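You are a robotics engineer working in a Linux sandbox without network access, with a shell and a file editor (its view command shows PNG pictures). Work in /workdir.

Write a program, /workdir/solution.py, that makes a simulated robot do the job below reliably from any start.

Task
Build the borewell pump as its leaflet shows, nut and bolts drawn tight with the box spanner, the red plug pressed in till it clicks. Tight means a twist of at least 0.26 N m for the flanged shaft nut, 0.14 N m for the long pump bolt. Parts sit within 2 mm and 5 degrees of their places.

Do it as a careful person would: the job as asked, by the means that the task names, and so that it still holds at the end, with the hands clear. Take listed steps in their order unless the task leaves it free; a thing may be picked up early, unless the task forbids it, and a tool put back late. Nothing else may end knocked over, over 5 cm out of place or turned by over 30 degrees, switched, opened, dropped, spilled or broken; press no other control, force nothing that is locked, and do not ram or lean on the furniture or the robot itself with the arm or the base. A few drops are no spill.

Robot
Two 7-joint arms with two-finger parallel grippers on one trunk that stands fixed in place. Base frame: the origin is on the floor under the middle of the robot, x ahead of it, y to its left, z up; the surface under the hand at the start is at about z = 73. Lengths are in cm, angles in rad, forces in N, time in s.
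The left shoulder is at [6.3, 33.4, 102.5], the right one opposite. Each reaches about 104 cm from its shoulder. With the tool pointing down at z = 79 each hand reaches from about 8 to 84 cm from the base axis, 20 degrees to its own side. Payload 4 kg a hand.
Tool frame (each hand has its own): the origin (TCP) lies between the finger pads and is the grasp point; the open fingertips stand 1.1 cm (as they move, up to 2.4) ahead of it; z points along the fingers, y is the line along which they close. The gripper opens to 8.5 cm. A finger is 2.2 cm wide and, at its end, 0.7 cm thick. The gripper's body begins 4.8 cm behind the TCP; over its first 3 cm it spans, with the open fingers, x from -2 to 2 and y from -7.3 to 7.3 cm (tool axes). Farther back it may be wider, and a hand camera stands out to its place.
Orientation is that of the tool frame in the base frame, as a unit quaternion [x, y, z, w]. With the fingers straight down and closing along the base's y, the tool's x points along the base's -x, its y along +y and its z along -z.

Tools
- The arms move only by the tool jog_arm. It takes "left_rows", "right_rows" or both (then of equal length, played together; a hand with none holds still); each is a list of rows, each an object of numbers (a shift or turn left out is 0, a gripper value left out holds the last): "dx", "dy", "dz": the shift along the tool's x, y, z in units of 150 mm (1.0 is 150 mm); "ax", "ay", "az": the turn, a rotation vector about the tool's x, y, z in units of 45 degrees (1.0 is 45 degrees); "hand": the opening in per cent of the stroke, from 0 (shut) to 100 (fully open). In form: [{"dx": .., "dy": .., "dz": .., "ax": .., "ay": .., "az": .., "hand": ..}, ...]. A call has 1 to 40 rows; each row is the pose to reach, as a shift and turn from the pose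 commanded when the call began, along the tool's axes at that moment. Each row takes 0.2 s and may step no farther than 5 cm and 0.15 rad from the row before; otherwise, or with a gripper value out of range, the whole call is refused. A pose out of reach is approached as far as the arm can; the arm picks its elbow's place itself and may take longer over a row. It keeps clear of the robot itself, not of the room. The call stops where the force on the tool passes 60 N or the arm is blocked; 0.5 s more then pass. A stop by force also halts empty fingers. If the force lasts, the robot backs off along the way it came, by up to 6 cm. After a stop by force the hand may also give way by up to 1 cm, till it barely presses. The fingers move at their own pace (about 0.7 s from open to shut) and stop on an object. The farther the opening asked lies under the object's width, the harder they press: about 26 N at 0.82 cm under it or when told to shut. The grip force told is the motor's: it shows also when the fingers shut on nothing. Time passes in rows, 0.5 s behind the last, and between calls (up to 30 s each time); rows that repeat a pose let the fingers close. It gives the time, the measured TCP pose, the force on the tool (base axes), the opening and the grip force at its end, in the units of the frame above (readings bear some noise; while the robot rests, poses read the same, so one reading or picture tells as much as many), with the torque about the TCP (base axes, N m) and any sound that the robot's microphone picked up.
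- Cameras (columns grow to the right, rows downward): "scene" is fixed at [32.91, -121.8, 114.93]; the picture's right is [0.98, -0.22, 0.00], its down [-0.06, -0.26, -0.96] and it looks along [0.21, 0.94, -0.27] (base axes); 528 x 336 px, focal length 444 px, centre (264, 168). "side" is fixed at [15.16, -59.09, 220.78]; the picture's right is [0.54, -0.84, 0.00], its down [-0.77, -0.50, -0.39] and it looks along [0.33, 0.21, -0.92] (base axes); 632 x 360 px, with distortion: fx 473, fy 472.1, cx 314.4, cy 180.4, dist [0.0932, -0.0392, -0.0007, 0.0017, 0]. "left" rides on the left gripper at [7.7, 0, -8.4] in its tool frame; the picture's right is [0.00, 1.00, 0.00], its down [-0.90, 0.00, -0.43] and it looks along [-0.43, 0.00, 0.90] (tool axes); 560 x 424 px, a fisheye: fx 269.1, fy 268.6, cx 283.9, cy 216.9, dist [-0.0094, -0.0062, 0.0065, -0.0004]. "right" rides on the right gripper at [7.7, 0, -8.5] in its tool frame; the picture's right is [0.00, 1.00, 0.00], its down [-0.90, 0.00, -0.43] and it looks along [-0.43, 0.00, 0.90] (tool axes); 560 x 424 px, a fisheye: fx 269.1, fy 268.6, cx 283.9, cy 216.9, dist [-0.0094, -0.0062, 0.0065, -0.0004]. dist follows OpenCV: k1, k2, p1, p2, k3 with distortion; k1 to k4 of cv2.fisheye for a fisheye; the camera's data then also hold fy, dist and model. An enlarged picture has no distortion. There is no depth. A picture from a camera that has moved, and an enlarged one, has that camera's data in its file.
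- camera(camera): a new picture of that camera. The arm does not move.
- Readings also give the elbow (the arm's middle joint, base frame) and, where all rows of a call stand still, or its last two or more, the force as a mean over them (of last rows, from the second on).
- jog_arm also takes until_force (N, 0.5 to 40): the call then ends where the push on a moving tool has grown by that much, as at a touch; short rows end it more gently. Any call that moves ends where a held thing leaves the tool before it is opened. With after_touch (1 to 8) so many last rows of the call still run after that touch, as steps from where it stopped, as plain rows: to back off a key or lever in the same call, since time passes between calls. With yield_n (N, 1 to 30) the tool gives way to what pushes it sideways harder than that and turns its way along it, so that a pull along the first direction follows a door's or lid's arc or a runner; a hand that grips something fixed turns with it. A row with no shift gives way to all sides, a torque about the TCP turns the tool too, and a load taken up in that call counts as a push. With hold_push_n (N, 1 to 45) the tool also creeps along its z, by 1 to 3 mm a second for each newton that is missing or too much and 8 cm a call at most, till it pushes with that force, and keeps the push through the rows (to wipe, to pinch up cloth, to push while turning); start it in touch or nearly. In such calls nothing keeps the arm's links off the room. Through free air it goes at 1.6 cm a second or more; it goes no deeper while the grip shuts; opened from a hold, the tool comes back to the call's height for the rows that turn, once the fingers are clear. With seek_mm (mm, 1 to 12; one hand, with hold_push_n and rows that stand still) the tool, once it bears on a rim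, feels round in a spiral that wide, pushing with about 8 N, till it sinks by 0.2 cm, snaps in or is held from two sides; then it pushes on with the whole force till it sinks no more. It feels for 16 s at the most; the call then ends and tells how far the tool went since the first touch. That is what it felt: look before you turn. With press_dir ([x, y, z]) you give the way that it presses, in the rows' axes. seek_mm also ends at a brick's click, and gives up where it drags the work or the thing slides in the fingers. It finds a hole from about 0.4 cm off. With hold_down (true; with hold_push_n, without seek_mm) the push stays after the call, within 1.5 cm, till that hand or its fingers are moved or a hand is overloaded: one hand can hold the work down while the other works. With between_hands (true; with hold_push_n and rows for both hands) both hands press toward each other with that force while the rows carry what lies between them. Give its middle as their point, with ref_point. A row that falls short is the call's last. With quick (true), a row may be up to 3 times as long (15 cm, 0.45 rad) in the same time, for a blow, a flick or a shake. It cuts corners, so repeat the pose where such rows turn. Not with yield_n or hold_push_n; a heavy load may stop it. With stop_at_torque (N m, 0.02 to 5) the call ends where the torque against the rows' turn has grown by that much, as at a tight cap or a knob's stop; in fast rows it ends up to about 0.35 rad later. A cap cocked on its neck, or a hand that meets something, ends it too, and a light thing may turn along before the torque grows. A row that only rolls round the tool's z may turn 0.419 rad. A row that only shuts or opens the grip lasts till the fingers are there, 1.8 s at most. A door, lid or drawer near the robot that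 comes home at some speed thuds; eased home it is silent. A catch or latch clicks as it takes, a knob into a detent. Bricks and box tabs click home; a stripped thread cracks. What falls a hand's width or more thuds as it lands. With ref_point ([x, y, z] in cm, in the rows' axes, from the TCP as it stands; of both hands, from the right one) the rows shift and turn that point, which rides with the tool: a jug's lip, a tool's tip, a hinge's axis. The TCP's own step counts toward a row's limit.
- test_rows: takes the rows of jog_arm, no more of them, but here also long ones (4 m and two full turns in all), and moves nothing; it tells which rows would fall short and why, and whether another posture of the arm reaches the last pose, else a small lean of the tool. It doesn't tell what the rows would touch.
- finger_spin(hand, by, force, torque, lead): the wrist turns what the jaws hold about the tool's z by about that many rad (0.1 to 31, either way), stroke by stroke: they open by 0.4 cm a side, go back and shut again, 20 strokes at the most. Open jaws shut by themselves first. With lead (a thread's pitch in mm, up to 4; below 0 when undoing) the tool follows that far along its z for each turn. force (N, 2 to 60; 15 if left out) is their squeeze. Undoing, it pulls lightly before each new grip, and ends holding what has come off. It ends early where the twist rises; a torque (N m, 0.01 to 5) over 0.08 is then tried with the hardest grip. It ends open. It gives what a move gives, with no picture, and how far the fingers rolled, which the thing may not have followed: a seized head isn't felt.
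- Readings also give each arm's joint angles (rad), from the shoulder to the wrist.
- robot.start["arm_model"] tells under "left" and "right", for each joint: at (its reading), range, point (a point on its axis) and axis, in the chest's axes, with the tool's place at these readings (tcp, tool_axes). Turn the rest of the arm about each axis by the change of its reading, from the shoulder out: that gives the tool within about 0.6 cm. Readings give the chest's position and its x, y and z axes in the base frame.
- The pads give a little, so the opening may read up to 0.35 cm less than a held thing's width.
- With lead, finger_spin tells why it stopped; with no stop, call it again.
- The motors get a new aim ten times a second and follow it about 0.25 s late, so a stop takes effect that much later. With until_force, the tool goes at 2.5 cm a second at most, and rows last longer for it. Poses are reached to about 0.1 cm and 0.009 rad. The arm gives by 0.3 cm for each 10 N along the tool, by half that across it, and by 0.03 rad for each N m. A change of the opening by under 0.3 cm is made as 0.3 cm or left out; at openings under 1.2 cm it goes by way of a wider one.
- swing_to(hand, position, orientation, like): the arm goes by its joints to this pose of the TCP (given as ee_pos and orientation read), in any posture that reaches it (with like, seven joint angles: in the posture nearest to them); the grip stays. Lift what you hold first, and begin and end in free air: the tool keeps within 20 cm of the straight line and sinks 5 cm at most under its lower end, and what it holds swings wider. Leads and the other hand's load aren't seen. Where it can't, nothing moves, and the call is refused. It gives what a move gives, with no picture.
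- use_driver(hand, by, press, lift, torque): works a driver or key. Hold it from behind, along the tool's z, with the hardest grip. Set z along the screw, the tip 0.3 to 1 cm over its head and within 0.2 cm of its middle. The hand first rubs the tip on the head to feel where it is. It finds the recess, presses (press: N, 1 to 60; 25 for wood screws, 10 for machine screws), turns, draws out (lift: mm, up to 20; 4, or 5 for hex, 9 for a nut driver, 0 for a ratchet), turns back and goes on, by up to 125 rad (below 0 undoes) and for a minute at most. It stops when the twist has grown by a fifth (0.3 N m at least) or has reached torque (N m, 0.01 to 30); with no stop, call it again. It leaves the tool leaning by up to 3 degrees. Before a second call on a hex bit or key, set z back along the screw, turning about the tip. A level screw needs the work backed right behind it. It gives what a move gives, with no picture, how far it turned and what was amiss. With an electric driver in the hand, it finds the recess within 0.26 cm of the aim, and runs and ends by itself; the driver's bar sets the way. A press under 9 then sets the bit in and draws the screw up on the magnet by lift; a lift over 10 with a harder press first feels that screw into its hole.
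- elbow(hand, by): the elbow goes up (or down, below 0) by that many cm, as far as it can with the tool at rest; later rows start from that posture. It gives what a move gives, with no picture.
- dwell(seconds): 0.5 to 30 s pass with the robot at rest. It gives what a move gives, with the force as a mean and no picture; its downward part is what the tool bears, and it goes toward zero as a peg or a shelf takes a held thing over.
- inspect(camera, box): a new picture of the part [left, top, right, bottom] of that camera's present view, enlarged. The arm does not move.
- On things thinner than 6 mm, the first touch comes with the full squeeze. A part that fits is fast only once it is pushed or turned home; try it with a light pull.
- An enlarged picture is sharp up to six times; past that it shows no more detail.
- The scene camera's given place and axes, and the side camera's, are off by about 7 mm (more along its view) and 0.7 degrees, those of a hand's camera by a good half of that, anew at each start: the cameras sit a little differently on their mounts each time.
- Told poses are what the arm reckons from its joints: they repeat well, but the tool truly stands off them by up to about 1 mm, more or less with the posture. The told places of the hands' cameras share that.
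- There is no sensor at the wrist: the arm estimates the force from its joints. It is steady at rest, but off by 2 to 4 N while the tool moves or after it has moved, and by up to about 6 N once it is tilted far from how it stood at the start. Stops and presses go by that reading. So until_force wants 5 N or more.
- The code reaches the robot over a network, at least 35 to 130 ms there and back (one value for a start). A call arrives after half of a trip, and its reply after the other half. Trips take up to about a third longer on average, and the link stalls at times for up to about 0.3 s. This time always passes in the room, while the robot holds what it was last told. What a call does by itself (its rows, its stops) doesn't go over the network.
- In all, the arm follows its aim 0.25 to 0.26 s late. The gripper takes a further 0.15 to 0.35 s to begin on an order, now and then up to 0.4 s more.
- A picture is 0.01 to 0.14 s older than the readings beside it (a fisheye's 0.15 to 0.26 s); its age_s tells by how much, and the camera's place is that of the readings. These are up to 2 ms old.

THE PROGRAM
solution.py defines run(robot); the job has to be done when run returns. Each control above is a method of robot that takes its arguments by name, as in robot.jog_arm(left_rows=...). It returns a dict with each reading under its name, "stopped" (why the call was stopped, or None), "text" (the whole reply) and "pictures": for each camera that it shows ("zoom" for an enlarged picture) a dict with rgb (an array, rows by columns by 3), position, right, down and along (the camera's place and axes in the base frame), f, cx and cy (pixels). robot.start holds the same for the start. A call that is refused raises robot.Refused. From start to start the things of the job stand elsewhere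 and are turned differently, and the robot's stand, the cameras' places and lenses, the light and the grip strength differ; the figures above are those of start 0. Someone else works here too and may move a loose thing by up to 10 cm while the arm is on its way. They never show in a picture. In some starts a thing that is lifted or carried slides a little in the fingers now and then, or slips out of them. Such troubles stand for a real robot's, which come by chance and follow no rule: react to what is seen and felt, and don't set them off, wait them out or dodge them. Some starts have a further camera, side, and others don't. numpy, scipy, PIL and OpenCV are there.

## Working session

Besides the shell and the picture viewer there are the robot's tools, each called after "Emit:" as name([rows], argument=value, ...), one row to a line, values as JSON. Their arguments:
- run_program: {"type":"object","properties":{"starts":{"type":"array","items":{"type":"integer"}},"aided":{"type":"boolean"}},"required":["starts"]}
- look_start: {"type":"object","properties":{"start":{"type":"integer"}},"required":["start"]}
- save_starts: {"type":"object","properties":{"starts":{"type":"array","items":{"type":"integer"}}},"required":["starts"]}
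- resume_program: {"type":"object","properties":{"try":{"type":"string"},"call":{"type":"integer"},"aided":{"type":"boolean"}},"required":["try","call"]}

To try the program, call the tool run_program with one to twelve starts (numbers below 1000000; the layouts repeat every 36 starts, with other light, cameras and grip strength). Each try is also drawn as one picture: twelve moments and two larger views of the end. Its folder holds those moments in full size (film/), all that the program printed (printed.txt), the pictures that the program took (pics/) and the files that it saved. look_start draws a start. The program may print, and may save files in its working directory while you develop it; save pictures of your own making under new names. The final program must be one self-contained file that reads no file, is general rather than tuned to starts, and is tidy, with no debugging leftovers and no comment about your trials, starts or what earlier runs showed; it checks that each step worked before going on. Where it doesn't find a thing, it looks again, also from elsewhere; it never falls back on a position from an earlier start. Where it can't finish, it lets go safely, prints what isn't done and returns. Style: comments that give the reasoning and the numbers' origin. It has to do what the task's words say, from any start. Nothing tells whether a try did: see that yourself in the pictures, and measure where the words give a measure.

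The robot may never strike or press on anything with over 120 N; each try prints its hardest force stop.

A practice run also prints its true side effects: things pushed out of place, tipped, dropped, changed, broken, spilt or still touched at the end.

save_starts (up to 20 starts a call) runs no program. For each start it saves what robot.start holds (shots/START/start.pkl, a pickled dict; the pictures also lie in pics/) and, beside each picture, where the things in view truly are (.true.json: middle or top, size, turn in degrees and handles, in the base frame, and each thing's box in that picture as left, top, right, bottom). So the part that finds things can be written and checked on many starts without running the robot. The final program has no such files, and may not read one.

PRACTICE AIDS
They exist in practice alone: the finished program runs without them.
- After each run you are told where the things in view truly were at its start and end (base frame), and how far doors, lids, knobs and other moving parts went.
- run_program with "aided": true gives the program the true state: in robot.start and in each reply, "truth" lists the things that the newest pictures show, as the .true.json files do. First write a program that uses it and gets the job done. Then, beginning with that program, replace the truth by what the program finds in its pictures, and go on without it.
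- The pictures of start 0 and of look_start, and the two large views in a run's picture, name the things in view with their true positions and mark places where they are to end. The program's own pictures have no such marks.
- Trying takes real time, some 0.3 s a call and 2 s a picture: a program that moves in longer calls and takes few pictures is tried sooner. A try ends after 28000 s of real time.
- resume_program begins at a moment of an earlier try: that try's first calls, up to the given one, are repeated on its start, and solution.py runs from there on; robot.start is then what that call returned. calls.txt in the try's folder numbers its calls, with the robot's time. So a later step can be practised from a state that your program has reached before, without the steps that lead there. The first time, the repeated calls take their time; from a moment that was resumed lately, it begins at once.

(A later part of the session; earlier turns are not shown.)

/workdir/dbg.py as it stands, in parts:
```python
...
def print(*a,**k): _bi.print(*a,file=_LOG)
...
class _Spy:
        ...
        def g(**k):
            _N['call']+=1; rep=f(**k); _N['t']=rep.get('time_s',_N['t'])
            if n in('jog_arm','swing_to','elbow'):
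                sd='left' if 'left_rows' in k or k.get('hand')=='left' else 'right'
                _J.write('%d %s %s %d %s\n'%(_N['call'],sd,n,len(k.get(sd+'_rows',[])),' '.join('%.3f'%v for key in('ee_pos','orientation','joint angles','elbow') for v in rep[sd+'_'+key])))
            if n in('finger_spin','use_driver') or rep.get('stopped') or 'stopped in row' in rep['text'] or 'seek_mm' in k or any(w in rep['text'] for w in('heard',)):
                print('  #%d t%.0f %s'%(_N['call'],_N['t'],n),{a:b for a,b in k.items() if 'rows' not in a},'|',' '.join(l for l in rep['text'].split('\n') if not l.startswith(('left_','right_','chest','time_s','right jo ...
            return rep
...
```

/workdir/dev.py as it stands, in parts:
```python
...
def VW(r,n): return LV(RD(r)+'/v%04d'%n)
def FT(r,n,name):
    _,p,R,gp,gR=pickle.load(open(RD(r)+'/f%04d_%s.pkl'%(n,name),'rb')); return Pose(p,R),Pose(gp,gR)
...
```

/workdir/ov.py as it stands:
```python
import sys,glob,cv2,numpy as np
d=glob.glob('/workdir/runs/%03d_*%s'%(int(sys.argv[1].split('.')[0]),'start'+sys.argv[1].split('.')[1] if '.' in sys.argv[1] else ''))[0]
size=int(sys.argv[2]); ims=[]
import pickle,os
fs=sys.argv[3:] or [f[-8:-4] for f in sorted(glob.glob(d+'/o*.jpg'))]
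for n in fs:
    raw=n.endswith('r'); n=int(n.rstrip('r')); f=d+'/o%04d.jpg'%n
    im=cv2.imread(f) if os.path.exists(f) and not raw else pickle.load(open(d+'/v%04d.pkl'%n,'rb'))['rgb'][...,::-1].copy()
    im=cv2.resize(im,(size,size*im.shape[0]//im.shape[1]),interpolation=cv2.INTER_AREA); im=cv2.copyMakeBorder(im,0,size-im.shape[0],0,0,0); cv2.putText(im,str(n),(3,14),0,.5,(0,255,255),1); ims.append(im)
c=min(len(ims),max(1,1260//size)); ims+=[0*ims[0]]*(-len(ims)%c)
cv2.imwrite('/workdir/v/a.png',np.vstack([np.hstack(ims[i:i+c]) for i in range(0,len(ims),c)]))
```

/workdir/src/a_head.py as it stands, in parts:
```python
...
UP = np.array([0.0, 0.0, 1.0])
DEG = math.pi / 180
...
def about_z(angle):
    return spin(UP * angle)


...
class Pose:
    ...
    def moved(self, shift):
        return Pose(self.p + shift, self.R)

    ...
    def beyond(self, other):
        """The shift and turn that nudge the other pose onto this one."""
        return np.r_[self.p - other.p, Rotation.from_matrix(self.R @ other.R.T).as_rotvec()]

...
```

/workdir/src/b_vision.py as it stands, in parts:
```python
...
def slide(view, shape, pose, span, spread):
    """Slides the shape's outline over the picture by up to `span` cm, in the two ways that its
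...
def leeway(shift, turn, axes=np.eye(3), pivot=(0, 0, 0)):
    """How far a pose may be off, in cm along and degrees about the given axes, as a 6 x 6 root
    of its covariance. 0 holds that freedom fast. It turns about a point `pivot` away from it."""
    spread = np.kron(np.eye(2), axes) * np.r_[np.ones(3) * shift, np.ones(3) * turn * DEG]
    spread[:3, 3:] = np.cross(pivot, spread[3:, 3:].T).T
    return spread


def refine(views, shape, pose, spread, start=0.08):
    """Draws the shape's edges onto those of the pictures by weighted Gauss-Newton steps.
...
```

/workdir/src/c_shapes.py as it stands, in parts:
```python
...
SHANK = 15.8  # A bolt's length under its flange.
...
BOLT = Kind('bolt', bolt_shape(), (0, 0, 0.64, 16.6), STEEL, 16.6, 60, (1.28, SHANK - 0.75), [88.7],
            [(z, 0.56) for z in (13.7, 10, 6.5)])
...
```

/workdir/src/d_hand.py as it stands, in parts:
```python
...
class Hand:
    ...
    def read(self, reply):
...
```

```bash
cd /workdir; grep -n "^==" runs/066_start55/log.txt | tail -8; awk '/== poppet/{f=1} f' runs/066_start55/log.txt | sed -E 's/ sd .*//; s/ +/ /g' | cut -c1-190 | head -120
```

```text
143:== tighten the nut at call 399 t 932
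150:== spanner back after the nut at call 416 t 958
159:== valve body at call 435 t 992
168:== poppet at call 454 t 1027
177:== discharge head at call 473 t 1068
184:== first bolt at call 491 t 1112
193:== run the first bolt down at call 504 t 1297
255:== second bolt at call 604 t 1460
== poppet at call 454 t 1027
 plan head cost 0.3 lean 30 turn 40
 #458 examine HEAD 0.72 d [ 0.02 -0.02 -0.05 0. 0. -3.59]
 plan head cost 0.5 lean 30 turn 30
 #466 held HEAD 0.80 d [ 0.01 -0.06 -0.01 -0.14 0.15 -0.13]
 #466 sight pump 0.53 d [ 0.06 0.05 -0. 0. 0. 0. ]
 short -0.06 [-2.1 0. -0.4]
 #473 check pump 0.50 d [0.03 0.02 0.13 0. 0. 0. ]
 #473 check HEAD 0.67 d [-0.01 0.05 -0.1 -0.1 -0.08 0.06]
== discharge head at call 473 t 1068
 plan bolt cost 2.0 lean -20 turn 150
 #477 examine BOLT 0.60 d [-0.17 -0.06 -0.06 -1.16 1.31 -0.49]
 plan bolt cost 3.9 lean -19 turn 140
 #485 held BOLT 0.65 d [ 0.06 -0.17 -0. -0.48 -0.07 0.62]
 #487 sight EYE 0.68 d [-0.09 0.13 0.01 0. 0. 0. ]
 short -0.14 [-1.1 1. -4.5]
== first bolt at call 491 t 1112
 #495 examine BOLT 0.50 d [ 0.13 -0.05 0.11 -0.02 -0.15 1.59]
 #498 examine BOLT 0.51 d [-0. -0.05 0.1 -0.37 -0.01 -0.18]
 #500 t1186 finger_spin {'hand': 'right', 'by': 31, 'lead': 1.0, 'torque': 0.05} | fingers rolled: 17.279 strokes: 6 F [-0.3, 0.5, -1.4] T [-0.15, -0.1, 0.2] w 1.6
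 z [ 57.52 -20.98 94.63]
 #502 t1257 finger_spin {'hand': 'right', 'by': 31, 'lead': 1.0, 'torque': 0.05} | fingers rolled: 15.708 strokes: 6 F [-0.4, 0.4, 0.8] T [-0.11, -0.07, 0.23] w 1.6
 z [ 57.48 -20.95 94.32]
 #504 t1297 finger_spin {'hand': 'right', 'by': 31, 'lead': 1.0, 'torque': 0.05} | fingers rolled: 5.166 strokes: 4 stopped: the twist at the wrist rose to the torque asked for F [1.2, 0.8, 
 z [ 57.53 -21.01 94.19]
== run the first bolt down at call 504 t 1297
 plan bolt cost 0.3 lean -20 turn 140
 TEST [ 0.44 0.61 0.36 1.38 -0.22 1.18 -1.62] l short: row 27, 28, 29, 30, 31, 32, 33, 34, 35, 36, 37, 38, 39, 40 (row 27: joint 7 at its end (1 is at the shoulder); short by 0.2 cm and 1.44
 swung [-0.7 0.5 -0.3 1.23 0.41 1.19 2.26] off 0.04
 #516 examine BOLT 0.57 d [-0.02 -0.03 -0.03 1.37 -1.69 -0.72]
 plan bolt cost 0.1 lean -21 turn 130
 #524 held BOLT 0.44 d [ 0.26 -0.35 -0.95 -1.03 -1.36 -1.28]
 #526 sight EYE 0.58 d [-0. 0.08 0. 0. 0. 0. ]
 #528 t1351 jog_arm {'until_force': 8} | stopped in row 11 (right hand): the force on the tool changed by as much as was asked; the commanded pose now lies on the row's line, as far along as
 short 14.04 [-0.9 1. -0.5]
 pull True [ 0. 0.1 -1.4] 0.4299999999999926
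 #533 held BOLT 0.42 d [ 0.06 -0.26 -0.58 -0.76 -0.17 -1.44]
 #535 sight EYE 0.58 d [-0.01 0.05 -0.01 0. 0. 0. ]
 #537 t1363 jog_arm {'until_force': 8} | stopped in row 14 (right hand): the force on the tool changed by as much as was asked; the commanded pose now lies on the row's line, as far along as
 short 13.47 [1. 1. 0.5]
 pull True [ 0.4 0. -2.7] 0.38000000000000966
 #542 held BOLT 0.49 d [ 0.01 -0.15 -0.17 -1.01 0.14 -0.94]
 #544 sight EYE 0.56 d [-0.02 0.07 -0. 0. 0. 0. ]
 #546 t1375 jog_arm {'until_force': 8} | stopped in row 16 (right hand): the force on the tool changed by as much as was asked; the commanded pose now lies on the row's line, as far along as
 short 13.27 [0.8 1.2 0.1]
 pull True [-0.3 0.4 -1.5] 0.35999999999999943
 #551 held BOLT 0.48 d [-0.11 -0.03 0.01 0.3 0.74 0.36]
 #553 sight EYE 0.56 d [-0.03 0.07 0. 0. 0. 0. ]
 #555 t1387 jog_arm {'until_force': 8} | stopped in row 16 (right hand): the force on the tool changed by as much as was asked; the commanded pose now lies on the row's line, as far along as
 short 13.28 [0.1 0.7 1.8]
 pull True [-0.8 1.2 -1.5] 0.3499999999999943
 #560 held BOLT 0.49 d [-0.21 -0.03 0.06 0.2 0.94 0.1 ]
 #562 sight EYE 0.60 d [-0.03 0.06 -0. 0. 0. 0. ]
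 #564 t1399 jog_arm {'until_force': 8} | stopped in row 16 (right hand): the force on the tool changed by as much as was asked; the commanded pose now lies on the row's line, as far along as
 short 13.33 [ 0.3 -0.3 1.5]
 pull True [ 0.5 -0.5 -0.5] 0.4399999999999977
 #569 held BOLT 0.50 d [-0.12 -0. 0.1 0.19 0.58 2.09]
 #571 sight EYE 0.60 d [-0.02 0.07 -0. 0. 0. 0. ]
 #573 t1411 jog_arm {'until_force': 8} | stopped in row 17 (right hand): the force on the tool changed by as much as was asked; the commanded pose now lies on the row's line, as far along as
 short 13.42 [-0.4 1.5 0.6]
 pull True [ 0.3 1.2 -1.6] 0.4100000000000108
AGAIN Traceback (most recent call last):
 File "solution.py", line 2182, in build
 steps[0][1]()
 ~~~~~~~~~~~^^
 File "solution.py", line 2168, in <lambda>
 ('second bolt', lambda: self.set_bolt(-1)),
 ~~~~~~~~~~~~~^^^^
 File "solution.py", line 2040, in set_bolt
 seen = self.insert(place, over, (EYE, lug), 0.95 if hand.taken.perched else 3.85)
 File "solution.py", line 1914, in insert
 raise Trouble(f'the {kind.name} does not go down')
<run_path>.Trouble: the bolt does not go down
 the bolt does not go down [ 57.17 -28.4 109.8 ]
 #580 held BOLT 0.48 d [ 0.02 -0.18 -0.29 -0.82 -0.29 -0.86]
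 #582 sight EYE 0.59 d [-0.02 0.05 -0. 0. 0. 0. ]
 #584 t1425 jog_arm {'until_force': 8} | stopped in row 17 (right hand): the force on the tool changed by as much as was asked; the commanded pose now lies on the row's line, as far along as
 short 13.11 [0.5 1.6 0.3]
 pull True [ 0.4 -0.1 -0.7] 0.4200000000000017
 #589 held BOLT 0.51 d [-0.17 0.03 0.29 0.32 0.81 -1.71]
 #591 sight EYE 0.58 d [-0.04 0.05 -0. 0. 0. 0. ]
 #593 t1437 jog_arm {'until_force': 8} | stopped in row 17 (right hand): the force on the tool changed by as much as was asked; the commanded pose now lies on the row's line, as far along as
 short 13.39 [-0.5 0.3 1.2]
 pull True [ 1.5 1.9 -1.3] 0.4100000000000108
 #598 held BOLT 0.51 d [-0.14 -0.07 -0.05 0.13 0.83 2.3 ]
 #600 sight EYE 0.57 d [-0.02 0.06 -0.01 0. 0. 0. ]
 short 0.00 [-0.2 0.3 0.1]
== second bolt at call 604 t 1460
 #608 examine BOLT 0.33 d [ 0.03 -0.07 -0.12 -3.1 -2.56 -3.79]
 #611 examine BOLT 0.33 d [ 0.04 -0.06 -0.04 -3.14 -2.94 -8.48]
 #613 t1472 finger_spin {'hand': 'right', 'by': 31, 'lead': 1.0, 'torque': 0.05} | fingers rolled: 0.0 strokes: 0 stopped: the grip shut on nothing F [0.5, 0.9, 0.0] T [-0.08, 0.17, 0.12] w 
 z [ 57.24 -28.88 95.2 ]
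 #616 t1489 finger_spin {'hand': 'right', 'by': 31, 'lead': 1.0, 'torque': 0.05} | fingers rolled: 0.192 strokes: 1 stopped: the grip shut on nothing F [0.6, -0.4, 0.4] T [0.02, 0.04, 0.15] 
 z [ 57.46 -28.89 95.03]
 #619 t1494 finger_spin {'hand': 'right', 'by': 31, 'lead': 1.0, 'torque': 0.05} | fingers rolled: 0.0 strokes: 0 stopped: the jaws are shut, and hold nothing F [-1.1, -0.8, 1.5] T [0.08, -0
 z [ 57.43 -28.89 94.96]
 #620 t1495 jog_arm {} | heard: thud F [-0.8, -0.9, 0.5] T [0.08, -0.17, 0.22] w 1.68
 #622 t1499 finger_spin {'hand': 'right', 'by': 31, 'lead': 1.0, 'torque': 0.05} | fingers rolled: 0.0 strokes: 0 stopped: the jaws are shut, and hold nothing F [-1.6, -0.6, -0.3] T [0.08, -
 z [ 57.49 -28.9 94.83]
 #625 t1503 finger_spin {'hand': 'right', 'by': 31, 'lead': 1.0, 'torque': 0.05} | fingers rolled: 0.0 strokes: 0 stopped: the jaws are shut, and hold nothing F [-0.8, -0.6, 1.4] T [0.02, -0
 z [ 57.51 -28.96 94.71]
 #628 t1507 finger_spin {'hand': 'right', 'by': 31, 'lead': 1.0, 'torque': 0.05} | fingers rolled: 0.0 strokes: 0 stopped: the jaws are shut, and hold nothing F [-1.5, -1.1, 0.7] T [0.07, -0
 z [ 57.52 -28.92 94.86]
AGAIN Traceback (most recent call last):
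 File "solution.py", line 2182, in build
 steps[0][1]()
 ~~~~~~~~~~~^^
 File "solution.py", line 2169, in <lambda>
 ('run the second bolt down', lambda: self.spin_bolt(-1)),
 ~~~~~~~~~~~~~~^^^^
 File "solution.py", line 2055, in spin_bolt
 self.run_down()
 ~~~~~~~~~~~~~^^
 File "solution.py", line 2024, in run_down
 raise Trouble('the thread does not take')
<run_path>.Trouble: the thread does not take
 the thread does not take [ 57.517 -28.93 94.801]
 #636 examine BOLT 0.24 d [ 0.03 -0.06 -0.04 -3.69 0.23 -29.39]
 #639 examine BOLT 0.23 d [ -0.01 -0.03 -0.02 -3.76 0.34 -29.19]
 #641 t1522 finger_spin {'hand': 'right', 'by': 31, 'lead': 1.0, 'torque': 0.05} | fingers rolled: 0.0 strokes: 0 stopped: the jaws are shut, and hold nothing F [0.6, -0.2, -0.9] T [-0.02, 0
```

```bash
cd /workdir; python3 ov.py 66.55 420 485 524 526r 533 535 598; ls runs/066_start55/ | grep -v "^[ovfs][0-9]" | head -60 | tr '\n' ' '
```

```text
calls.txt ck100.txt ck120.txt ck147.txt ck167.txt ck226.txt ck246.txt ck273.txt ck293.txt ck312.txt ck331.txt ck353.txt ck358.txt ck399.txt ck416.txt ck435.txt ck454.txt ck473.txt ck491.txt ck504.txt ck604.txt ck7.txt ck76.txt film film.png joints.txt log.txt pics printed.txt solution.py 
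```

View /workdir/v/a.png

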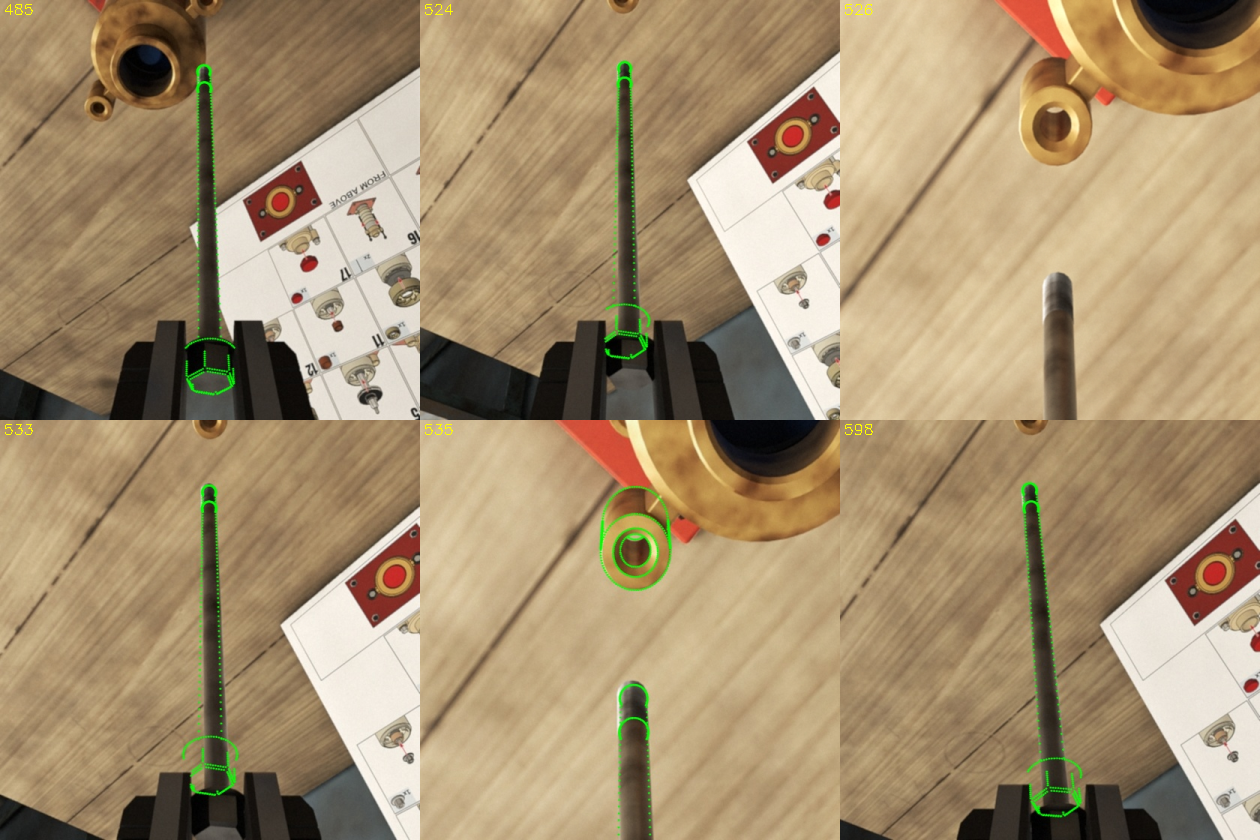

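```bash
cd /workdir; cat src/b_vision.py | sed -n 95,330p; cat dbg.py | head -120
```

```text
                z = np.linspace(z0, z1, int(np.clip((z1 - z0) / self.gap, 4, 60)))[1:-1]
                for side in (-1, 1):
                    radial = level(math.atan2(out[1], out[0]) + side * math.acos(r / np.linalg.norm(out)))
                    pts.append(np.r_[at, 0] + r * radial + np.outer(z, UP))
                    tan.append(np.tile(UP, (len(z), 1)))
                    off.append(pts[-1] + 0.035 * radial)
        for corners in self.lumps:
            rays = (corners - eye) @ swing_onto(UP, unit(corners.mean(0) - eye))
            rim = corners[cv2.convexHull(np.float32(rays[:, :2] / rays[:, 2:]), returnPoints=False).ravel()]
            for a, b in zip(rim, np.roll(rim, 1, axis=0)):
                pts.append(np.linspace(a, b, int(np.linalg.norm(b - a) / self.gap) + 2)[1:-1])
                tan.append(np.tile(unit(b - a), (len(pts[-1]), 1)))
                off.append(pts[-1])
        seen = ~self.hides(np.vstack(off), eye)
        return np.vstack(pts)[seen], np.vstack(tan)[seen]

    def hides(self, pts, eye):
        steps = np.r_[np.arange(0.05, 2.5, 0.07), np.arange(2.5, 15, 0.25)].astype(np.float32)
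        x, y, z = (pts.T.astype(np.float32)[..., None]
                   + unit(eye - pts).T.astype(np.float32)[..., None] * steps)
        hidden = np.zeros(len(pts), bool)
        for grid, low, at in self.solids:
            col = np.minimum(np.hypot(x - at[0], y - at[1]) * 100 + 0.5, grid.shape[1] - 1)
            row = np.clip((z - low) * 100 + 0.5, 0, grid.shape[0] - 1)
            hidden |= grid[row.astype(np.int32), col.astype(np.int32)].any(1)
        for low, high in self.boxes:
            hidden |= crosses_box(pts, eye, low, high)
        return hidden


def hex_corners(flats, z, at=(0, 0), phase=0.0):
    a = phase + np.arange(6) * math.pi / 3
    r = flats / math.sqrt(3)
    return np.c_[at[0] + r * np.cos(a), at[1] + r * np.sin(a), z + 0 * a]


def crosses_box(pts, eye, low, high):
    d = eye - pts
    d = np.where(np.abs(d) < 1e-9, 1e-9, d)
    a, b = (low - pts) / d, (high - pts) / d
    return np.maximum(np.minimum(a, b).max(1), 0) < np.minimum(np.maximum(a, b).min(1), 1)


def gripper_boxes(opening):
    """Boxes in the tool frame round the pads, their links and the body, which block the view."""
    h, tip = opening / 2, fingertip(opening)
    boxes = [((-2, -7.5, -15), (2, 7.5, -4.7))]
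    for half, y0, y1, z0, z1 in ((1.17, h - 0.05, h + 1.4, tip - 3.9, tip + 0.07),
                                 (2.0, min(h, 0.5 * h + 0.3), h + 3.4, -4.8, tip - 3.7)):
        boxes += [((-half, y0, z0), (half, y1, z1)), ((-half, -y1, z0), (half, -y0, z1))]
    return np.array(boxes, float)


class View:
    """One picture of a hand camera. `fix` is how the camera truly sits against its told pose."""

    def __init__(self, picture, fix=None, tool=None, opening=8.5):
        self.rgb = np.asarray(picture['rgb'])
        axes = np.column_stack([picture['right'], picture['down'], picture['along']])
        self.told = Pose(picture['position'], Rotation.from_matrix(axes).as_matrix())
        self.cam = self.told if fix is None else self.told @ fix
        self.f = np.array([picture['f'], picture.get('fy', picture['f'])], float)
        # The told centre counts from the corner of the first pixel, arrays from its middle.
        self.centre = np.array([picture['cx'], picture['cy']], float) - 0.5
        self.dist = picture['dist'] if picture.get('model') == 'fisheye' else None
        self.tool, self.opening, self.screen = tool, opening, None  # A screen is a shape and pose in the way.
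        self.size = np.array(self.rgb.shape[1::-1])
        self.soft, self.fields = {}, {}

    def project(self, pts, cam=None):
        x = (cam or self.cam).inv()(pts)
        if self.dist is None:
            return x[..., :2] / np.maximum(x[..., 2:], 0.1) * self.f + self.centre
        r = np.hypot(x[..., 0], x[..., 1]) + 1e-9
        t = np.arctan2(r, x[..., 2])
        t = t * (1 + sum(k * t ** (2 * i + 2) for i, k in enumerate(self.dist)))
        return x[..., :2] * (t / r)[..., None] * self.f + self.centre

    def scale(self, point):
        """Pixels per cm at a point."""
        d = self.cam.inv()(point)
        return self.f[0] / max(d[2] if self.dist is None else np.linalg.norm(d), 1.0)

    def shows(self, pts):
        uv = self.project(pts)
        seen = ((uv > 4) & (uv < self.size - 5)).all(1)
        if self.tool is not None:
            back = self.tool.inv()
            for low, high in gripper_boxes(self.opening):
                seen &= ~crosses_box(back(pts), back(self.cam.p), low, high)
        if self.screen is not None:
            shape, pose = self.screen
            seen &= ~shape.hides(pose.inv()(pts), pose.inv()(self.cam.p))
        return seen

    def smooth(self, blur):
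        if blur not in self.soft:
            self.soft[blur] = cv2.GaussianBlur(self.rgb.astype(np.float32), (0, 0), blur) + DARK
        return self.soft[blur]

    def edge_points(self, shape, pose):
        pts, tan = shape.edges(pose.inv()(self.cam.p))
        seen = self.shows(pose(pts))
        return pts[seen], tan[seen]

    def normals(self, pose, pts, tan):
        uv = self.project(pose(pts))
        along = unit(self.project(pose(pts + 0.01 * tan)) - uv)
        return uv, np.c_[-along[:, 1], along[:, 0]]

    def slopes(self, pose, pts):
        """How the pixels of a thing's points move as its pose is nudged (points x 2 x 6)."""
        world = pose(pts)
        shift = np.stack([self.project(world + 0.01 * e) - self.project(world) for e in np.eye(3)], -1) * 100
        return np.dstack([shift, np.cross((world - pose.p)[:, None], shift)])

    def contrast(self, uv, normal, offsets, blur):
        """The colour step across each model edge at the given offsets from it, as a share of
        the brightness there, so that an edge counts the same in dim and in bright light."""
        along = np.c_[normal[:, 1], -normal[:, 0]]
        sides = []
        for side in (-0.6 * blur, 0.6 * blur):
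            at = uv[:, None] + normal[:, None] * (offsets + side)[:, None]
            sides.append(sum(cv2.remap(self.smooth(blur), np.float32(at + along[:, None] * slide * blur),
                                       None, cv2.INTER_LINEAR, borderMode=cv2.BORDER_REPLICATE)
                             for slide in (-1.5, 0, 1.5)))
        return np.linalg.norm((sides[1] - sides[0]) / sides[0].mean(1, keepdims=True), axis=2)

    def match(self, uv, normal, reach, blur):
        """For each model edge point the offset to the likeliest picture edge, and its weight."""
        step = max(0.5, reach / 10)
        offsets = np.arange(-round(reach / step) - 1, round(reach / step) + 2) * step
        c = self.contrast(uv, normal, offsets, blur)
        a, b, d = c[:, :-2], c[:, 1:-1], c[:, 2:]
        firm = b ** 2 / (b ** 2 + FAINT ** 2)
        merit = ((b >= a) & (b > d)) * firm * b ** 0.3 * np.exp(-(offsets[1:-1] / reach) ** 2 * 1.5)
        pick = np.arange(len(uv)), merit.argmax(1)
        between = 0.5 * (a - d)[pick] / np.minimum((a - 2 * b + d)[pick], -1e-9)
        return offsets[1:-1][pick[1]] + np.clip(between, -0.5, 0.5) * step, firm[pick] * (merit[pick] > 0)


def edge_field(image, blur):
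    """Per pixel a complex number: its size (0 to 1) tells how sure an edge is there, its angle is
    twice that of the edge's normal. A strong edge counts little more than a clear one."""
    gx, gy = (cv2.Sobel(np.log(image), cv2.CV_32F, *d) * (0.15 * blur) for d in ((1, 0), (0, 1)))
    size = np.sqrt((gx * gx + gy * gy).sum(2)) + 1e-9
    return ((gx + 1j * gy) ** 2).sum(2) / size / (size + 3 * FAINT)


def slide(view, shape, pose, span, spread):
    """Slides the shape's outline over the picture by up to `span` cm, in the two ways that its
    leeway makes likeliest; gives the best score and pose."""
    pts, tan = view.edge_points(shape, pose)
    if len(pts) < 15:
        return 0.0, pose
    keep = np.linspace(0, len(pts) - 1, min(len(pts), 260)).astype(int)
    uv, normal = view.normals(pose, pts[keep], tan[keep])
    slopes = view.slopes(pose, pts[keep]) @ spread
    ways = np.linalg.pinv(slopes.mean(0))
    ways /= np.linalg.norm(slopes @ ways, axis=1).max(0)  # Each moves the fastest point by one pixel.
    scale = view.scale(pose(pts.mean(0)))
    step = max(1.0, 0.035 * scale, span * scale / 30)
    blur = max(1.0, round(1.6 * step) / 2)
    if blur not in view.fields:
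        view.fields[blur] = np.pad(edge_field(view.smooth(blur), blur), 1)
    n = int(span * scale / step) + 1
    grid = np.stack(np.meshgrid(*[np.arange(-n, n + 1) * step] * 2)).reshape(2, -1)
    u, v = np.clip(np.rint(uv[..., None] + slopes @ ways @ grid + 1).astype(np.int32), 0,
                   view.size[:, None] + 1).swapaxes(0, 1)
    agree = (view.fields[blur][v, u] * ((normal @ [1, -1j]) ** 2)[:, None]).real
    score = np.maximum(agree, -0.1).mean(0)
    return score.max(), pose.nudged(spread @ ways @ grid[:, score.argmax()])


class Fit:
    """A fitted pose. `score` is the share of the model's visible edges that the picture shows;
    `cov` is the covariance of its shift and turn in the base axes."""

    def __init__(self, pose, score=0.0, cov=None):
        self.pose, self.score, self.cov = pose, score, cov


def leeway(shift, turn, axes=np.eye(3), pivot=(0, 0, 0)):
    """How far a pose may be off, in cm along and degrees about the given axes, as a 6 x 6 root
    of its covariance. 0 holds that freedom fast. It turns about a point `pivot` away from it."""
    spread = np.kron(np.eye(2), axes) * np.r_[np.ones(3) * shift, np.ones(3) * turn * DEG]
    spread[:3, 3:] = np.cross(pivot, spread[3:, 3:].T).T
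    return spread


def refine(views, shape, pose, spread, start=0.08):
    """Draws the shape's edges onto those of the pictures by weighted Gauss-Newton steps.
    `start` is the distance in cm from which edges are first drawn in."""
    total = np.zeros(6)
    for stage, reach_cm in enumerate((start, start * 0.7, 0.045, 0.03, 0.02, 0.02)):
        if stage % 2 == 0:
            seen = [view.edge_points(shape, pose) for view in views]
        rows, misses, weights, gates = [], [], [], []
        for view, (pts, tan) in zip(views, seen):
            if len(pts) < 15:
                continue
            reach = max(1.6, reach_cm * view.scale(pose(pts.mean(0))))
            uv, normal = view.normals(pose, pts, tan)
            miss, weight = view.match(uv, normal, reach, max(1.0, round(reach / 2.5) / 2))
            rows.append((normal[..., None] * view.slopes(pose, pts)).sum(1))
            misses.append(miss)
            weights.append(weight)
            gates.append(np.full(len(pts), reach / 2.5))
        if not rows:
            return Fit(pose)
        J, miss, weight, gate = np.vstack(rows) @ spread, *map(np.concatenate, (misses, weights, gates))
        step = np.zeros(6)
        for _ in range(4):
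            # Neighbouring points err together, so about ten count as one reading.
            w = weight / (1 + ((miss - J @ step) / gate) ** 2) / gate ** 2 / 10
            information = J.T @ (J * w[:, None]) + np.eye(6)
            step = np.linalg.solve(information, J.T @ (w * miss) - total)
        total += step
        pose = pose.nudged(spread @ step)
    score = (weight * np.exp(-((miss - J @ step) / (1.6 * gate)) ** 2)).mean()
    return Fit(pose, float(score), spread @ np.linalg.solve(information, spread.T))


def locate(view, shape, guesses, span, spread, keep=2):
    """The best fit near any of the guessed poses, each searched `span` cm around."""
    found = sorted((slide(view, shape, pose, span, spread) for pose in guesses), key=lambda pair: -pair[0])
    return max((refine([view], shape, pose, spread) for _, pose in found[:keep]), key=lambda fit: fit.score)


# ======================= development only
import pickle as _pk, time as _time, io as _io, base64 as _b64, zlib as _zl, sys as _sys, traceback as _tb
np.set_printoptions(precision=3, suppress=True, linewidth=200, legacy='1.25')
import builtins as _bi
_LOG=open('log.txt','w',buffering=1)
_J=open('joints.txt','w',buffering=1)
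say=_bi.print
def print(*a,**k): _bi.print(*a,file=_LOG)
_N={'call':0,'pic':0,'t':0}
def dump(view,name):
    d={k:v for k,v in view.__dict__.items() if k not in('soft','fields','screen')}
    for k in ('told','cam','tool'): d[k]=None if d[k] is None else (d[k].p,d[k].R)
    _pk.dump(d,open(name+'.pkl','wb'))
class _Spy:
    def __init__(s,r): s._r=r; s.start=r.start; s.Refused=r.Refused
    def __getattr__(s,n):
        f=getattr(s._r,n)
        def g(**k):
            _N['call']+=1; rep=f(**k); _N['t']=rep.get('time_s',_N['t'])
            if n in('jog_arm','swing_to','elbow'):
                sd='left' if 'left_rows' in k or k.get('hand')=='left' else 'right'
                _J.write('%d %s %s %d %s\n'%(_N['call'],sd,n,len(k.get(sd+'_rows',[])),' '.join('%.3f'%v for key in('ee_pos','orientation','joint angles','elbow') for v in rep[sd+'_'+key])))
            if n in('finger_spin','use_driver') or rep.get('stopped') or 'stopped in row' in rep['text'] or 'seek_mm' in k or any(w in rep['text'] for w in('heard',)):
                print('  #%d t%.0f %s'%(_N['call'],_N['t'],n),{a:b for a,b in k.items() if 'rows' not in a},'|',' '.join(l for l in rep['text'].split('\n') if not l.startswith(('left_','right_','chest','time_s','right joints','left joints'))),'F',rep.get('right_force'),'T',rep.get('right_wrist_torque'),'w',rep.get('right_gripper_width'))
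            return rep
        return g
_KINDS={k:v for k,v in list(globals().items()) if isinstance(v,Kind)}
def _name(shape): return next((k for k,v in _KINDS.items() if v.shape is shape),'SPANNER' if shape is TUBE else 'HOLE' if shape in(HOLSTER,BOLT_HOLE) else 'EYE' if shape is EYE else 'pump')
_look=Hand.look
def _look2(s,*a,**k):
    v=_look(s,*a,**k); v.n=_N['call']; dump(v,'v%04d'%v.n); return v
Hand.look=_look2
_locate=locate
def locate(view,shape,guesses,*a,**k):
    f=_locate(view,shape,guesses,*a,**k); g=guesses[len(guesses)//2]; who=_sys._getframe(1).f_code.co_name
    if who not in('calibrate','measure_load','attitude'): _show(view,shape,f,g,who)
    return f
_refine=refine
def refine(views,shape,*a,**k):
    f=_refine(views,shape,*a,**k); fr=_sys._getframe(1)
    if fr.f_code.co_name=='measure_load':
        me=fr.f_back.f_locals['self']
        for v in views: _show(v,shape,f,me.hand.pose@me.hand.load.pose,'held' if v is views[0] else None)
    return f
_attitude=attitude
def attitude(views,thing,table):
    f=_attitude(views,thing,table); _pk.dump((thing.kind.name,thing.pose.p,thing.pose.R,thing.perched,table,[v.n for v in views]),open('s%04d.pkl'%views[0].n,'wb'))
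    for v in views: _show(v,thing.kind.shape,f,thing.pose,None)
    print('  #%d,%d study %s %.2f tilt %.0f'%(views[0].n,views[1].n,thing.kind.name,f.score,f.pose.tilt/DEG),'mid',f.pose([0,0,thing.kind.height/2]).round(2),'low %.2f'%(f.pose(thing.kind.points)[:,2].min()-table))
    return f
_trace=trace
def trace(views,thing,room):
    f=_trace(views,thing,room); kind,near,table=thing.kind,thing.pose,room.table
    if len(views)==2:
        _pk.dump((kind.name,near.p,near.R,False,table,[v.n for v in views]),open('s%04d.pkl'%views[0].n,'wb'))
        for v in views: _show(v,kind.shape,f,near,None)
        print('  #%d,%d trace %s %.2f tilt %.0f'%(views[0].n,views[1].n,kind.name,f.score,f.pose.tilt/DEG),'mid',f.pose([0,0,kind.height/2]).round(2),'low %.2f'%(f.pose(kind.points)[:,2].min()-table),'axis',f.pose.R[:,2].round(2))
    return f
def _show(view,shape,f,g,who):
    if 1:
        d=f.pose.beyond(g)/np.repeat([1,DEG],3)
        if who: print('  #%d %s %s %.2f'%(view.n,who,_name(shape),f.score),'d',d.round(2),'sd',None if f.cov is None else (np.sqrt(np.diag(f.cov))/np.repeat([1,DEG],3)).round(2))
        _pk.dump((_name(shape),f.pose.p,f.pose.R,g.p,g.R),open('f%04d_%s.pkl'%(view.n,_name(shape)),'wb'))
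        if not hasattr(view,'im'): view.im=view.rgb.copy()
        for u,v in view.project(f.pose(view.edge_points(shape,f.pose)[0])):
            cv2.circle(view.im,(int(u*8),int(v*8)),6,(0,255,0) if _name(shape)!='pump' else (0,255,255),-1,cv2.LINE_AA,3)
        cv2.imwrite('o%04d.jpg'%view.n,view.im[...,::-1])
_CL={k:v for k,v in list(globals().items()) if isinstance(v,type) and k in('Pose','Thing','Shape','Room','Hand','Arm','Picker','View','Fitter','Builder')}
def _enc(x):
    if isinstance(x,Kind): return ('K',next(k for k,v in _KINDS.items() if v is x))
    if type(x).__name__ in _CL: return ('O',type(x).__name__,{k:_enc(v) for k,v in x.__dict__.items() if k not in('robot','reply','rgb','soft','fields') and not(k=='room' and isinstance(x,Hand))})
    if isinstance(x,list): return [_enc(v) for v in x]
    if isinstance(x,set): return ('S',[_enc(v) for v in x])
    if isinstance(x,dict): return ('D',[(_enc(k),_enc(v)) for k,v in x.items()])
    return ('V',x)
def _dec(x):
    if isinstance(x,list): return [_dec(v) for v in x]
    if x[0]=='K': return _KINDS[x[1]]
    if x[0]=='V': return x[1]
    if x[0]=='S': return {_dec(v) for v in x[1]}
    if x[0]=='D': return {_dec(k):_dec(v) for k,v in x[1]}
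    c=_CL.get({'Fitter':'Builder','Arm':'Picker'}.get(x[1],x[1])); o=c.__new__(c); o.__dict__.update({k:_dec(v) for k,v in x[2].items()}); return o
def mark(f,name):
    print('== %s at call %d t %.0f'%(name,_N['call'],_N['t']))
    open('ck%d.txt'%_N['call'],'w').write(_b64.b64encode(_zl.compress(_pk.dumps((_N['call'],_enc(f))))).decode())
_S0={'chest position': [0.0, 0.01, 102.47], 'chest axes': [[1.0, 0.0004, 0.0], [-0.0004, 1.0, 0.0], [0.0, 0.0, 1.0]], 'arm_model': {'left': {'at': [0.625, 0.45501, 0.00559, 0.87685, -0.00244, 1.80973, 2.5206], 'range': [[-3.05433, 3.05433], [-2.19911, 2.19911], [-3.05433, 3.05433], [0.03491, 2.53073], [-3.05433, 3.05433], [-2.04204, 2.04204], [-3.05433, 3.05433]], 'point': [[6.0, 33.0, -12.84], [6.31, 33.44, 0.0], [14.19, 28.54, 18.9], [21.32, 22.61, 37.79], [37.42, 10.32, 42.72], [45.78, 4.32, 45.23], [45.77, 4.31, 28.48]], 'axis': [[0.0, 0.0, -1.0], [0.5851, 0.811, 0.0], [0.3565, -0.2572, 0.8982], [0.581, 0.8139, 0.0024], [0.7905, -0.565, 0.2365], [0.5815, 0.8136, 0.0001], [-0.0001, 0.0002, -1.0]], 'slides': [False, False, False, False, False, False, False], 'tcp': [45.77, 4.31, 14.28], 'tool_axes': [[-1.0, -0.0004, 0.0001], [-0.0004, 1.0, 0.0002], [-0.0001, 0.0002, -1.0]]}, 'right': {'at': [-0.98786, 0.67282, -1.74254, 1.56992, 0.66654, 1.67761, 2.42182], 'range': [[-3.05433, 3.05433], [-2.19911, 2.19911], [-3.05433, 3.05433], [0.03491, 2.53073], [-3.05433, 3.05433], [-2.04204, 2.04204], [-3.05433, 3.05433]], 'point': [[6.0, -33.0, -12.84], [5.55, -33.3, 0.0], [12.24, -44.59, 16.45], [19.09, -55.19, 33.3], [34.35, -41.21, 35.92], [42.27, -34.28, 37.06], [42.28, -34.27, 20.31]], 'axis': [[0.0, 0.0, 1.0], [0.8348, 0.5505, 0.0], [-0.3431, 0.5202, -0.7821], [-0.5669, 0.5493, 0.614], [-0.7493, -0.6535, -0.1072], [-0.6573, 0.7537, -0.0009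], [-0.001, 0.0004, 1.0]], 'slides': [False, False, False, False, False, False, False], 'tcp': [42.29, -34.28, 6.11], 'tool_axes': [[-1.0, 0.0026, -0.001], [0.0026, 1.0, -0.0004], [0.001, -0.0004, -1.0]]}}}
def restore(robot,text,call=None):
    _N['call'],e=_pk.loads(_zl.decompress(_b64.b64decode(text))); _N['call']=call or _N['call']; f=_dec(e); f.robot=f.hand.robot=f.left.robot=robot; f.hand.room=f.left.room=f.room
    f.room.__dict__.setdefault('dropped',getattr(f,'dropped',set())); f.hand.shunned=[]; f.left.shunned=[]; f.left.read(robot.start)
    for h in (f.hand,f.left):
        if not hasattr(h,'model'): h.chest=Pose(_S0['chest position'],np.transpose(_S0['chest axes'])); h.model={k:np.array(v,float) for k,v in _S0['arm_model'][h.side].items()}
    old=f.hand.pose; f.hand.read(robot.dwell(seconds=0.5)); f.hand.pose=f.hand.measured; print('resumed, off by',f.hand.pose.beyond(old)); return f
def guarded(fn):
    def run(robot):
        try: fn(_Spy(robot))
        except Exception as e:
            print(_tb.format_exc()); say('EXC',repr(e)[:200])
    return run
```

```bash
cd /workdir; cat > t18.py <<'EOF'
from dev import *
r,n=sys.argv[1],int(sys.argv[2])
V=[VW(r,n),VW(r,n+2)]; fit,g=FT(r,n,'BOLT'); kind=BOLT; shape=kind.shape
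tool=V[0].tool; heading=math.atan2(tool.R[1,0],tool.R[0,0])
pose=g; axes,pivot=about_z(heading),pose.R[:,2]*(kind.floor+0.7)
spread=leeway([0.2,0.05,0.3],[2,5,5],axes,pivot)
def show(t,p,s): 
    d=p.beyond(g); top=p([0,0,SHANK])-g([0,0,SHANK]); print(t,'%.3f'%s,'tip',(d[:3]@axes).round(2),'top',(top@axes).round(2),'rot',(d[3:]@axes/DEG).round(1))
for down in (1.05,0.7,0.35,0,-0.35):
    s,p=slide(V[0],shape,pose.moved(-down*UP),2.2,spread); show('slide %.2f'%down,p,s)
    f=refine(V[:1],shape,p,spread); show('    ref',f.pose,f.score)
    f=refine(V,shape,f.pose,spread,0.06); show('    both',f.pose,f.score)
EOF
python3 t18.py 66.55 524; grep -h "held BOLT" runs/06[1-6]_*/log.txt | sed -E 's/ sd .*//; s/\[ */[/; s/ +/ /g' | awk '{print $4}' | sort -n | uniq -c | tr '\n' ';'
```

```text
slide 1.05 0.471 tip [-0.48  0.   -1.  ] top [-0.02  0.   -1.01] rot [ 0.   1.7 -0. ]
    ref 0.520 tip [-0.45  0.04 -1.02] top [-0.09  0.01 -1.03] rot [0.1 1.3 0.7]
    both 0.512 tip [-0.45  0.05 -1.02] top [-0.1   0.01 -1.02] rot [0.1 1.3 1.1]
slide 0.70 0.463 tip [-0.29  0.   -0.67] top [-0.01  0.   -0.67] rot [ 0.  1. -0.]
    ref 0.524 tip [-0.29  0.06 -0.69] top [-0.07 -0.   -0.69] rot [0.2 0.8 0.6]
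    both 0.537 tip [-0.29  0.06 -0.73] top [-0.12 -0.01 -0.73] rot [0.2 0.6 0.7]
slide 0.35 0.523 tip [-2.62  0.01 -0.05] top [-0.14 -0.   -0.25] rot [ 0.  9. -0.]
    ref 0.365 tip [-2.52  0.02  0.01] top [-0.02 -0.01 -0.19] rot [ 0.1  9.1 -0. ]
    both 0.358 tip [-2.54  0.06  0.01] top [-0.01 -0.01 -0.2 ] rot [0.3 9.2 0.1]
slide 0.00 0.567 tip [0. 0. 0.] top [0. 0. 0.] rot [0. 0. 0.]
    ref 0.514 tip [0.03 0.07 0.01] top [-0.01 -0.01  0.01] rot [ 0.3 -0.1  0.3]
    both 0.513 tip [0.06 0.08 0.04] top [ 0.05 -0.01  0.04] rot [ 0.3 -0.   0.8]
slide -0.35 0.433 tip [ 0.1  -0.    0.34] top [ 0.   -0.    0.34] rot [-0.  -0.3  0. ]
    ref 0.430 tip [0.13 0.08 0.24] top [-0.1  -0.02  0.23] rot [ 0.3 -0.9  1. ]
    both 0.467 tip [0.13 0.08 0.2 ] top [-0.14 -0.03  0.2 ] rot [ 0.4 -1.   2.2]
      1 0.42;      1 0.44;      1 0.46;      2 0.48;      2 0.49;      2 0.50;      2 0.51;      2 0.53;      1 0.54;      1 0.55;      2 0.56;      1 0.57;      1 0.58;      3 0.59;      4 0.60;      5 0.61;      3 0.62;      6 0.63;      3 0.64;      6 0.65;      6 0.66;      2 0.67;      8 0.68;      6 0.69;      6 0.70;      5 0.71;      3 0.72;
```

```bash
cd /workdir; for l in runs/0[456]*_start*/log.txt; do grep -E "held BOLT|short|^==|plan bolt" $l | sed -E 's/ sd .*//; s/\[ */[/; s/ +/ /g' | awk -v f=${l:5:12} '/held BOLT/{s=$0; z=$8; getline; if (z<-0.25||z>0.25) print f, s, "|", $1,$2}'; done | grep -v 066_start55 | cut -c1-120; ls -d runs/0[456]*_start* | wc -l; du -sh runs; df -h /workdir | tail -1
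```

```text
054_start1/l  #653 held BOLT 0.45 d [1.1 -2.47 -0.28 -8.55 -3.97 -1.7 ] | short 0.63
054_start1/l  #663 held BOLT 0.34 d [-1.23 -0.76 -0.34 -2.26 4.75 -1.75] | #669 held
054_start10/  #442 held BOLT 0.55 d [-0.24 0.17 0.59 0.23 0.45 -0.04] | short 0.43
054_start10/  #452 held BOLT 0.65 d [0.18 -0.11 -0.54 -0.23 -0.47 2.79] | short 0.00
055_start23/  #490 held BOLT 0.53 d [0.32 -0.31 -0.56 -1.19 -1.23 4.83] | short -0.05
059_start20/  #491 held BOLT 0.50 d [0.39 -0.28 -0.82 -1.44 -1.83 -3.99] | short 14.10
059_start20/  #518 held BOLT 0.61 d [-0.17 0.13 0.31 0.15 0.37 -0.15] | short 0.01
059_start21/  #481 held BOLT 0.55 d [0.35 -0.44 -0.85 -1.41 -1.12 6.83] | short 14.11
061_start3/l  #438 held BOLT 0.62 d [0.21 -0.21 -0.31 -0.52 -0.59 -0.57] | short 0.04
061_start4/l  #502 held BOLT 0.63 d [-0.07 -0.05 -0.37 0.29 0.62 0.02] | short 0.21
063_start37/  #633 held BOLT 0.53 d [0.44 -0.35 -0.76 -0.47 -0.97 -3.44] | short -0.01
063_start39/  #576 held BOLT 0.55 d [0. 0.14 0.33 0.33 -0.19 -2.36] | short 0.21
063_start42/  #491 held BOLT 0.60 d [0.27 -0.18 -0.58 -0.42 -0.82 0.6 ] | short 0.06
063_start47/  #638 held BOLT 0.46 d [0.17 -0.1 -0.62 -0.4 -1.39 -4.84] | short 0.05
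066_start51/  #628 held BOLT 0.56 d [0. 0.21 0.31 0.89 0.01 0.14] | short 0.14
066_start58/  #506 held BOLT 0.61 d [0.47 -0.25 -0.79 -0.74 -1.63 2.34] | short 0.02
104
16G	runs
/dev/vda        252G   17G   65G  21% /
```

```bash
cd /workdir; cat > t18.py <<'EOF'
from dev import *
import re
kind=BOLT; shape=kind.shape; ims=[]
for l in sorted(glob.glob('runs/05[5-9]_*/log.txt')+glob.glob('runs/06[1-6]_*/log.txt')):
    r=l[5:8]+'.'+l.split('start')[1].split('/')[0]; first=False; lines=open(l).read().split('\n')
    for i,s in enumerate(lines):
        if 'plan bolt' in s: first=True
        if 'held BOLT' in s and first:
            first=False; n=int(re.search(r'#(\d+)',s)[1])
            try: V=[VW(r,n),VW(r,n+2)]
            except FileNotFoundError: continue
            fit,g=FT(r,n,'BOLT'); short=next((x.split()[1] for x in lines[i:i+5] if 'short' in x and 'TEST' not in x),'?')
            tool=V[0].tool; heading=math.atan2(tool.R[1,0],tool.R[0,0])
            axes,pivot=about_z(heading),g.R[:,2]*(kind.floor+0.7); spread=leeway([0.2,0.05,0.3],[2,5,5],axes,pivot); out=[]
            for down in (0,0.35,0.7,1.05):
                sc,p=slide(V[0],shape,g.moved(-down*UP),2.2,spread); f=refine(V[:1],shape,p,spread)
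                out.append((sc,f.score,(f.pose.p-g.p)[2]))
            o=np.array(out)
            if o[0,1]<o[1:,1].max()+0.02 or abs(fit.p[2]-g.p[2])>0.3: print(r,n,'dz %.2f'%(fit.p[2]-g.p[2]),'short',short,'slide',o[:,0].round(2),'ref',o[:,1].round(2),o[:,2].round(1))
EOF
python3 t18.py
```

```text
055.23 490 dz -0.56 short -0.05 slide [0.57 0.55 0.46 0.47] ref [0.73 0.4  0.46 0.41] [-0.  -0.1 -0.5 -0.8]
058.18 877 dz -0.06 short ? slide [0.51 0.49 0.43 0.44] ref [0.52 0.4  0.52 0.53] [ 0.  -0.  -0.6 -1. ]
059.18 482 dz -0.15 short 0.08 slide [0.49 0.58 0.48 0.45] ref [0.46 0.66 0.36 0.48] [-0.2 -0.1 -0.3 -0.8]
059.20 491 dz -0.82 short 14.10 slide [0.48 0.5  0.44 0.46] ref [0.59 0.52 0.55 0.58] [-0.   0.2 -0.5 -1. ]
059.21 481 dz -0.85 short 14.11 slide [0.58 0.5  0.45 0.44] ref [0.63 0.39 0.6  0.55] [-0.   0.  -0.7 -1. ]
061.19 516 dz -0.07 short 0.00 slide [0.52 0.51 0.44 0.48] ref [0.48 0.43 0.53 0.53] [ 0.1 -0.1 -0.6 -1. ]
061.19 554 dz -0.04 short -0.01 slide [0.49 0.51 0.44 0.46] ref [0.45 0.56 0.53 0.55] [-0.1  0.  -0.8 -1. ]
061.3 438 dz -0.31 short 0.04 slide [0.58 0.5  0.42 0.44] ref [0.7  0.39 0.53 0.49] [-0.   0.  -0.5 -0.8]
061.4 502 dz -0.37 short 0.21 slide [0.48 0.53 0.49 0.45] ref [0.4  0.72 0.43 0.51] [ 0.4 -0.3 -0.3 -0.9]
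061.5 470 dz -0.13 short 0.04 slide [0.5  0.5  0.46 0.45] ref [0.58 0.52 0.6  0.59] [ 0.   0.1 -0.7 -1. ]
063.37 633 dz -0.76 short -0.01 slide [0.53 0.51 0.43 0.44] ref [0.59 0.39 0.51 0.5 ] [-0.1  0.  -0.6 -1.1]
063.39 576 dz 0.33 short 0.21 slide [0.54 0.55 0.46 0.45] ref [0.63 0.54 0.57 0.55] [-0.1  0.  -0.7 -0.8]
063.42 453 dz -0.19 short 0.04 slide [0.48 0.55 0.45 0.45] ref [0.6  0.6  0.4  0.51] [-0.2 -0.1 -0.4 -1. ]
063.42 491 dz -0.58 short 0.06 slide [0.55 0.53 0.46 0.46] ref [0.7  0.39 0.58 0.56] [-0.1 -0.  -0.7 -1. ]
063.45 345 dz 0.02 short -0.08 slide [0.45 0.45 0.42 0.38] ref [0.56 0.56 0.51 0.53] [-0.  -0.1 -0.7 -0.9]
063.47 638 dz -0.62 short 0.05 slide [0.54 0.49 0.44 0.44] ref [0.65 0.36 0.56 0.56] [-0.1 -0.  -0.7 -1. ]
066.51 628 dz 0.31 short 0.14 slide [0.51 0.52 0.44 0.45] ref [0.67 0.39 0.54 0.5 ] [-0.1 -0.  -0.6 -1. ]
066.55 524 dz -0.95 short 14.04 slide [0.57 0.52 0.46 0.47] ref [0.51 0.36 0.52 0.52] [ 0.   0.  -0.7 -1. ]
066.58 506 dz -0.79 short 0.02 slide [0.54 0.53 0.45 0.45] ref [0.73 0.42 0.51 0.47] [-0.1 -0.  -0.5 -0.8]
```

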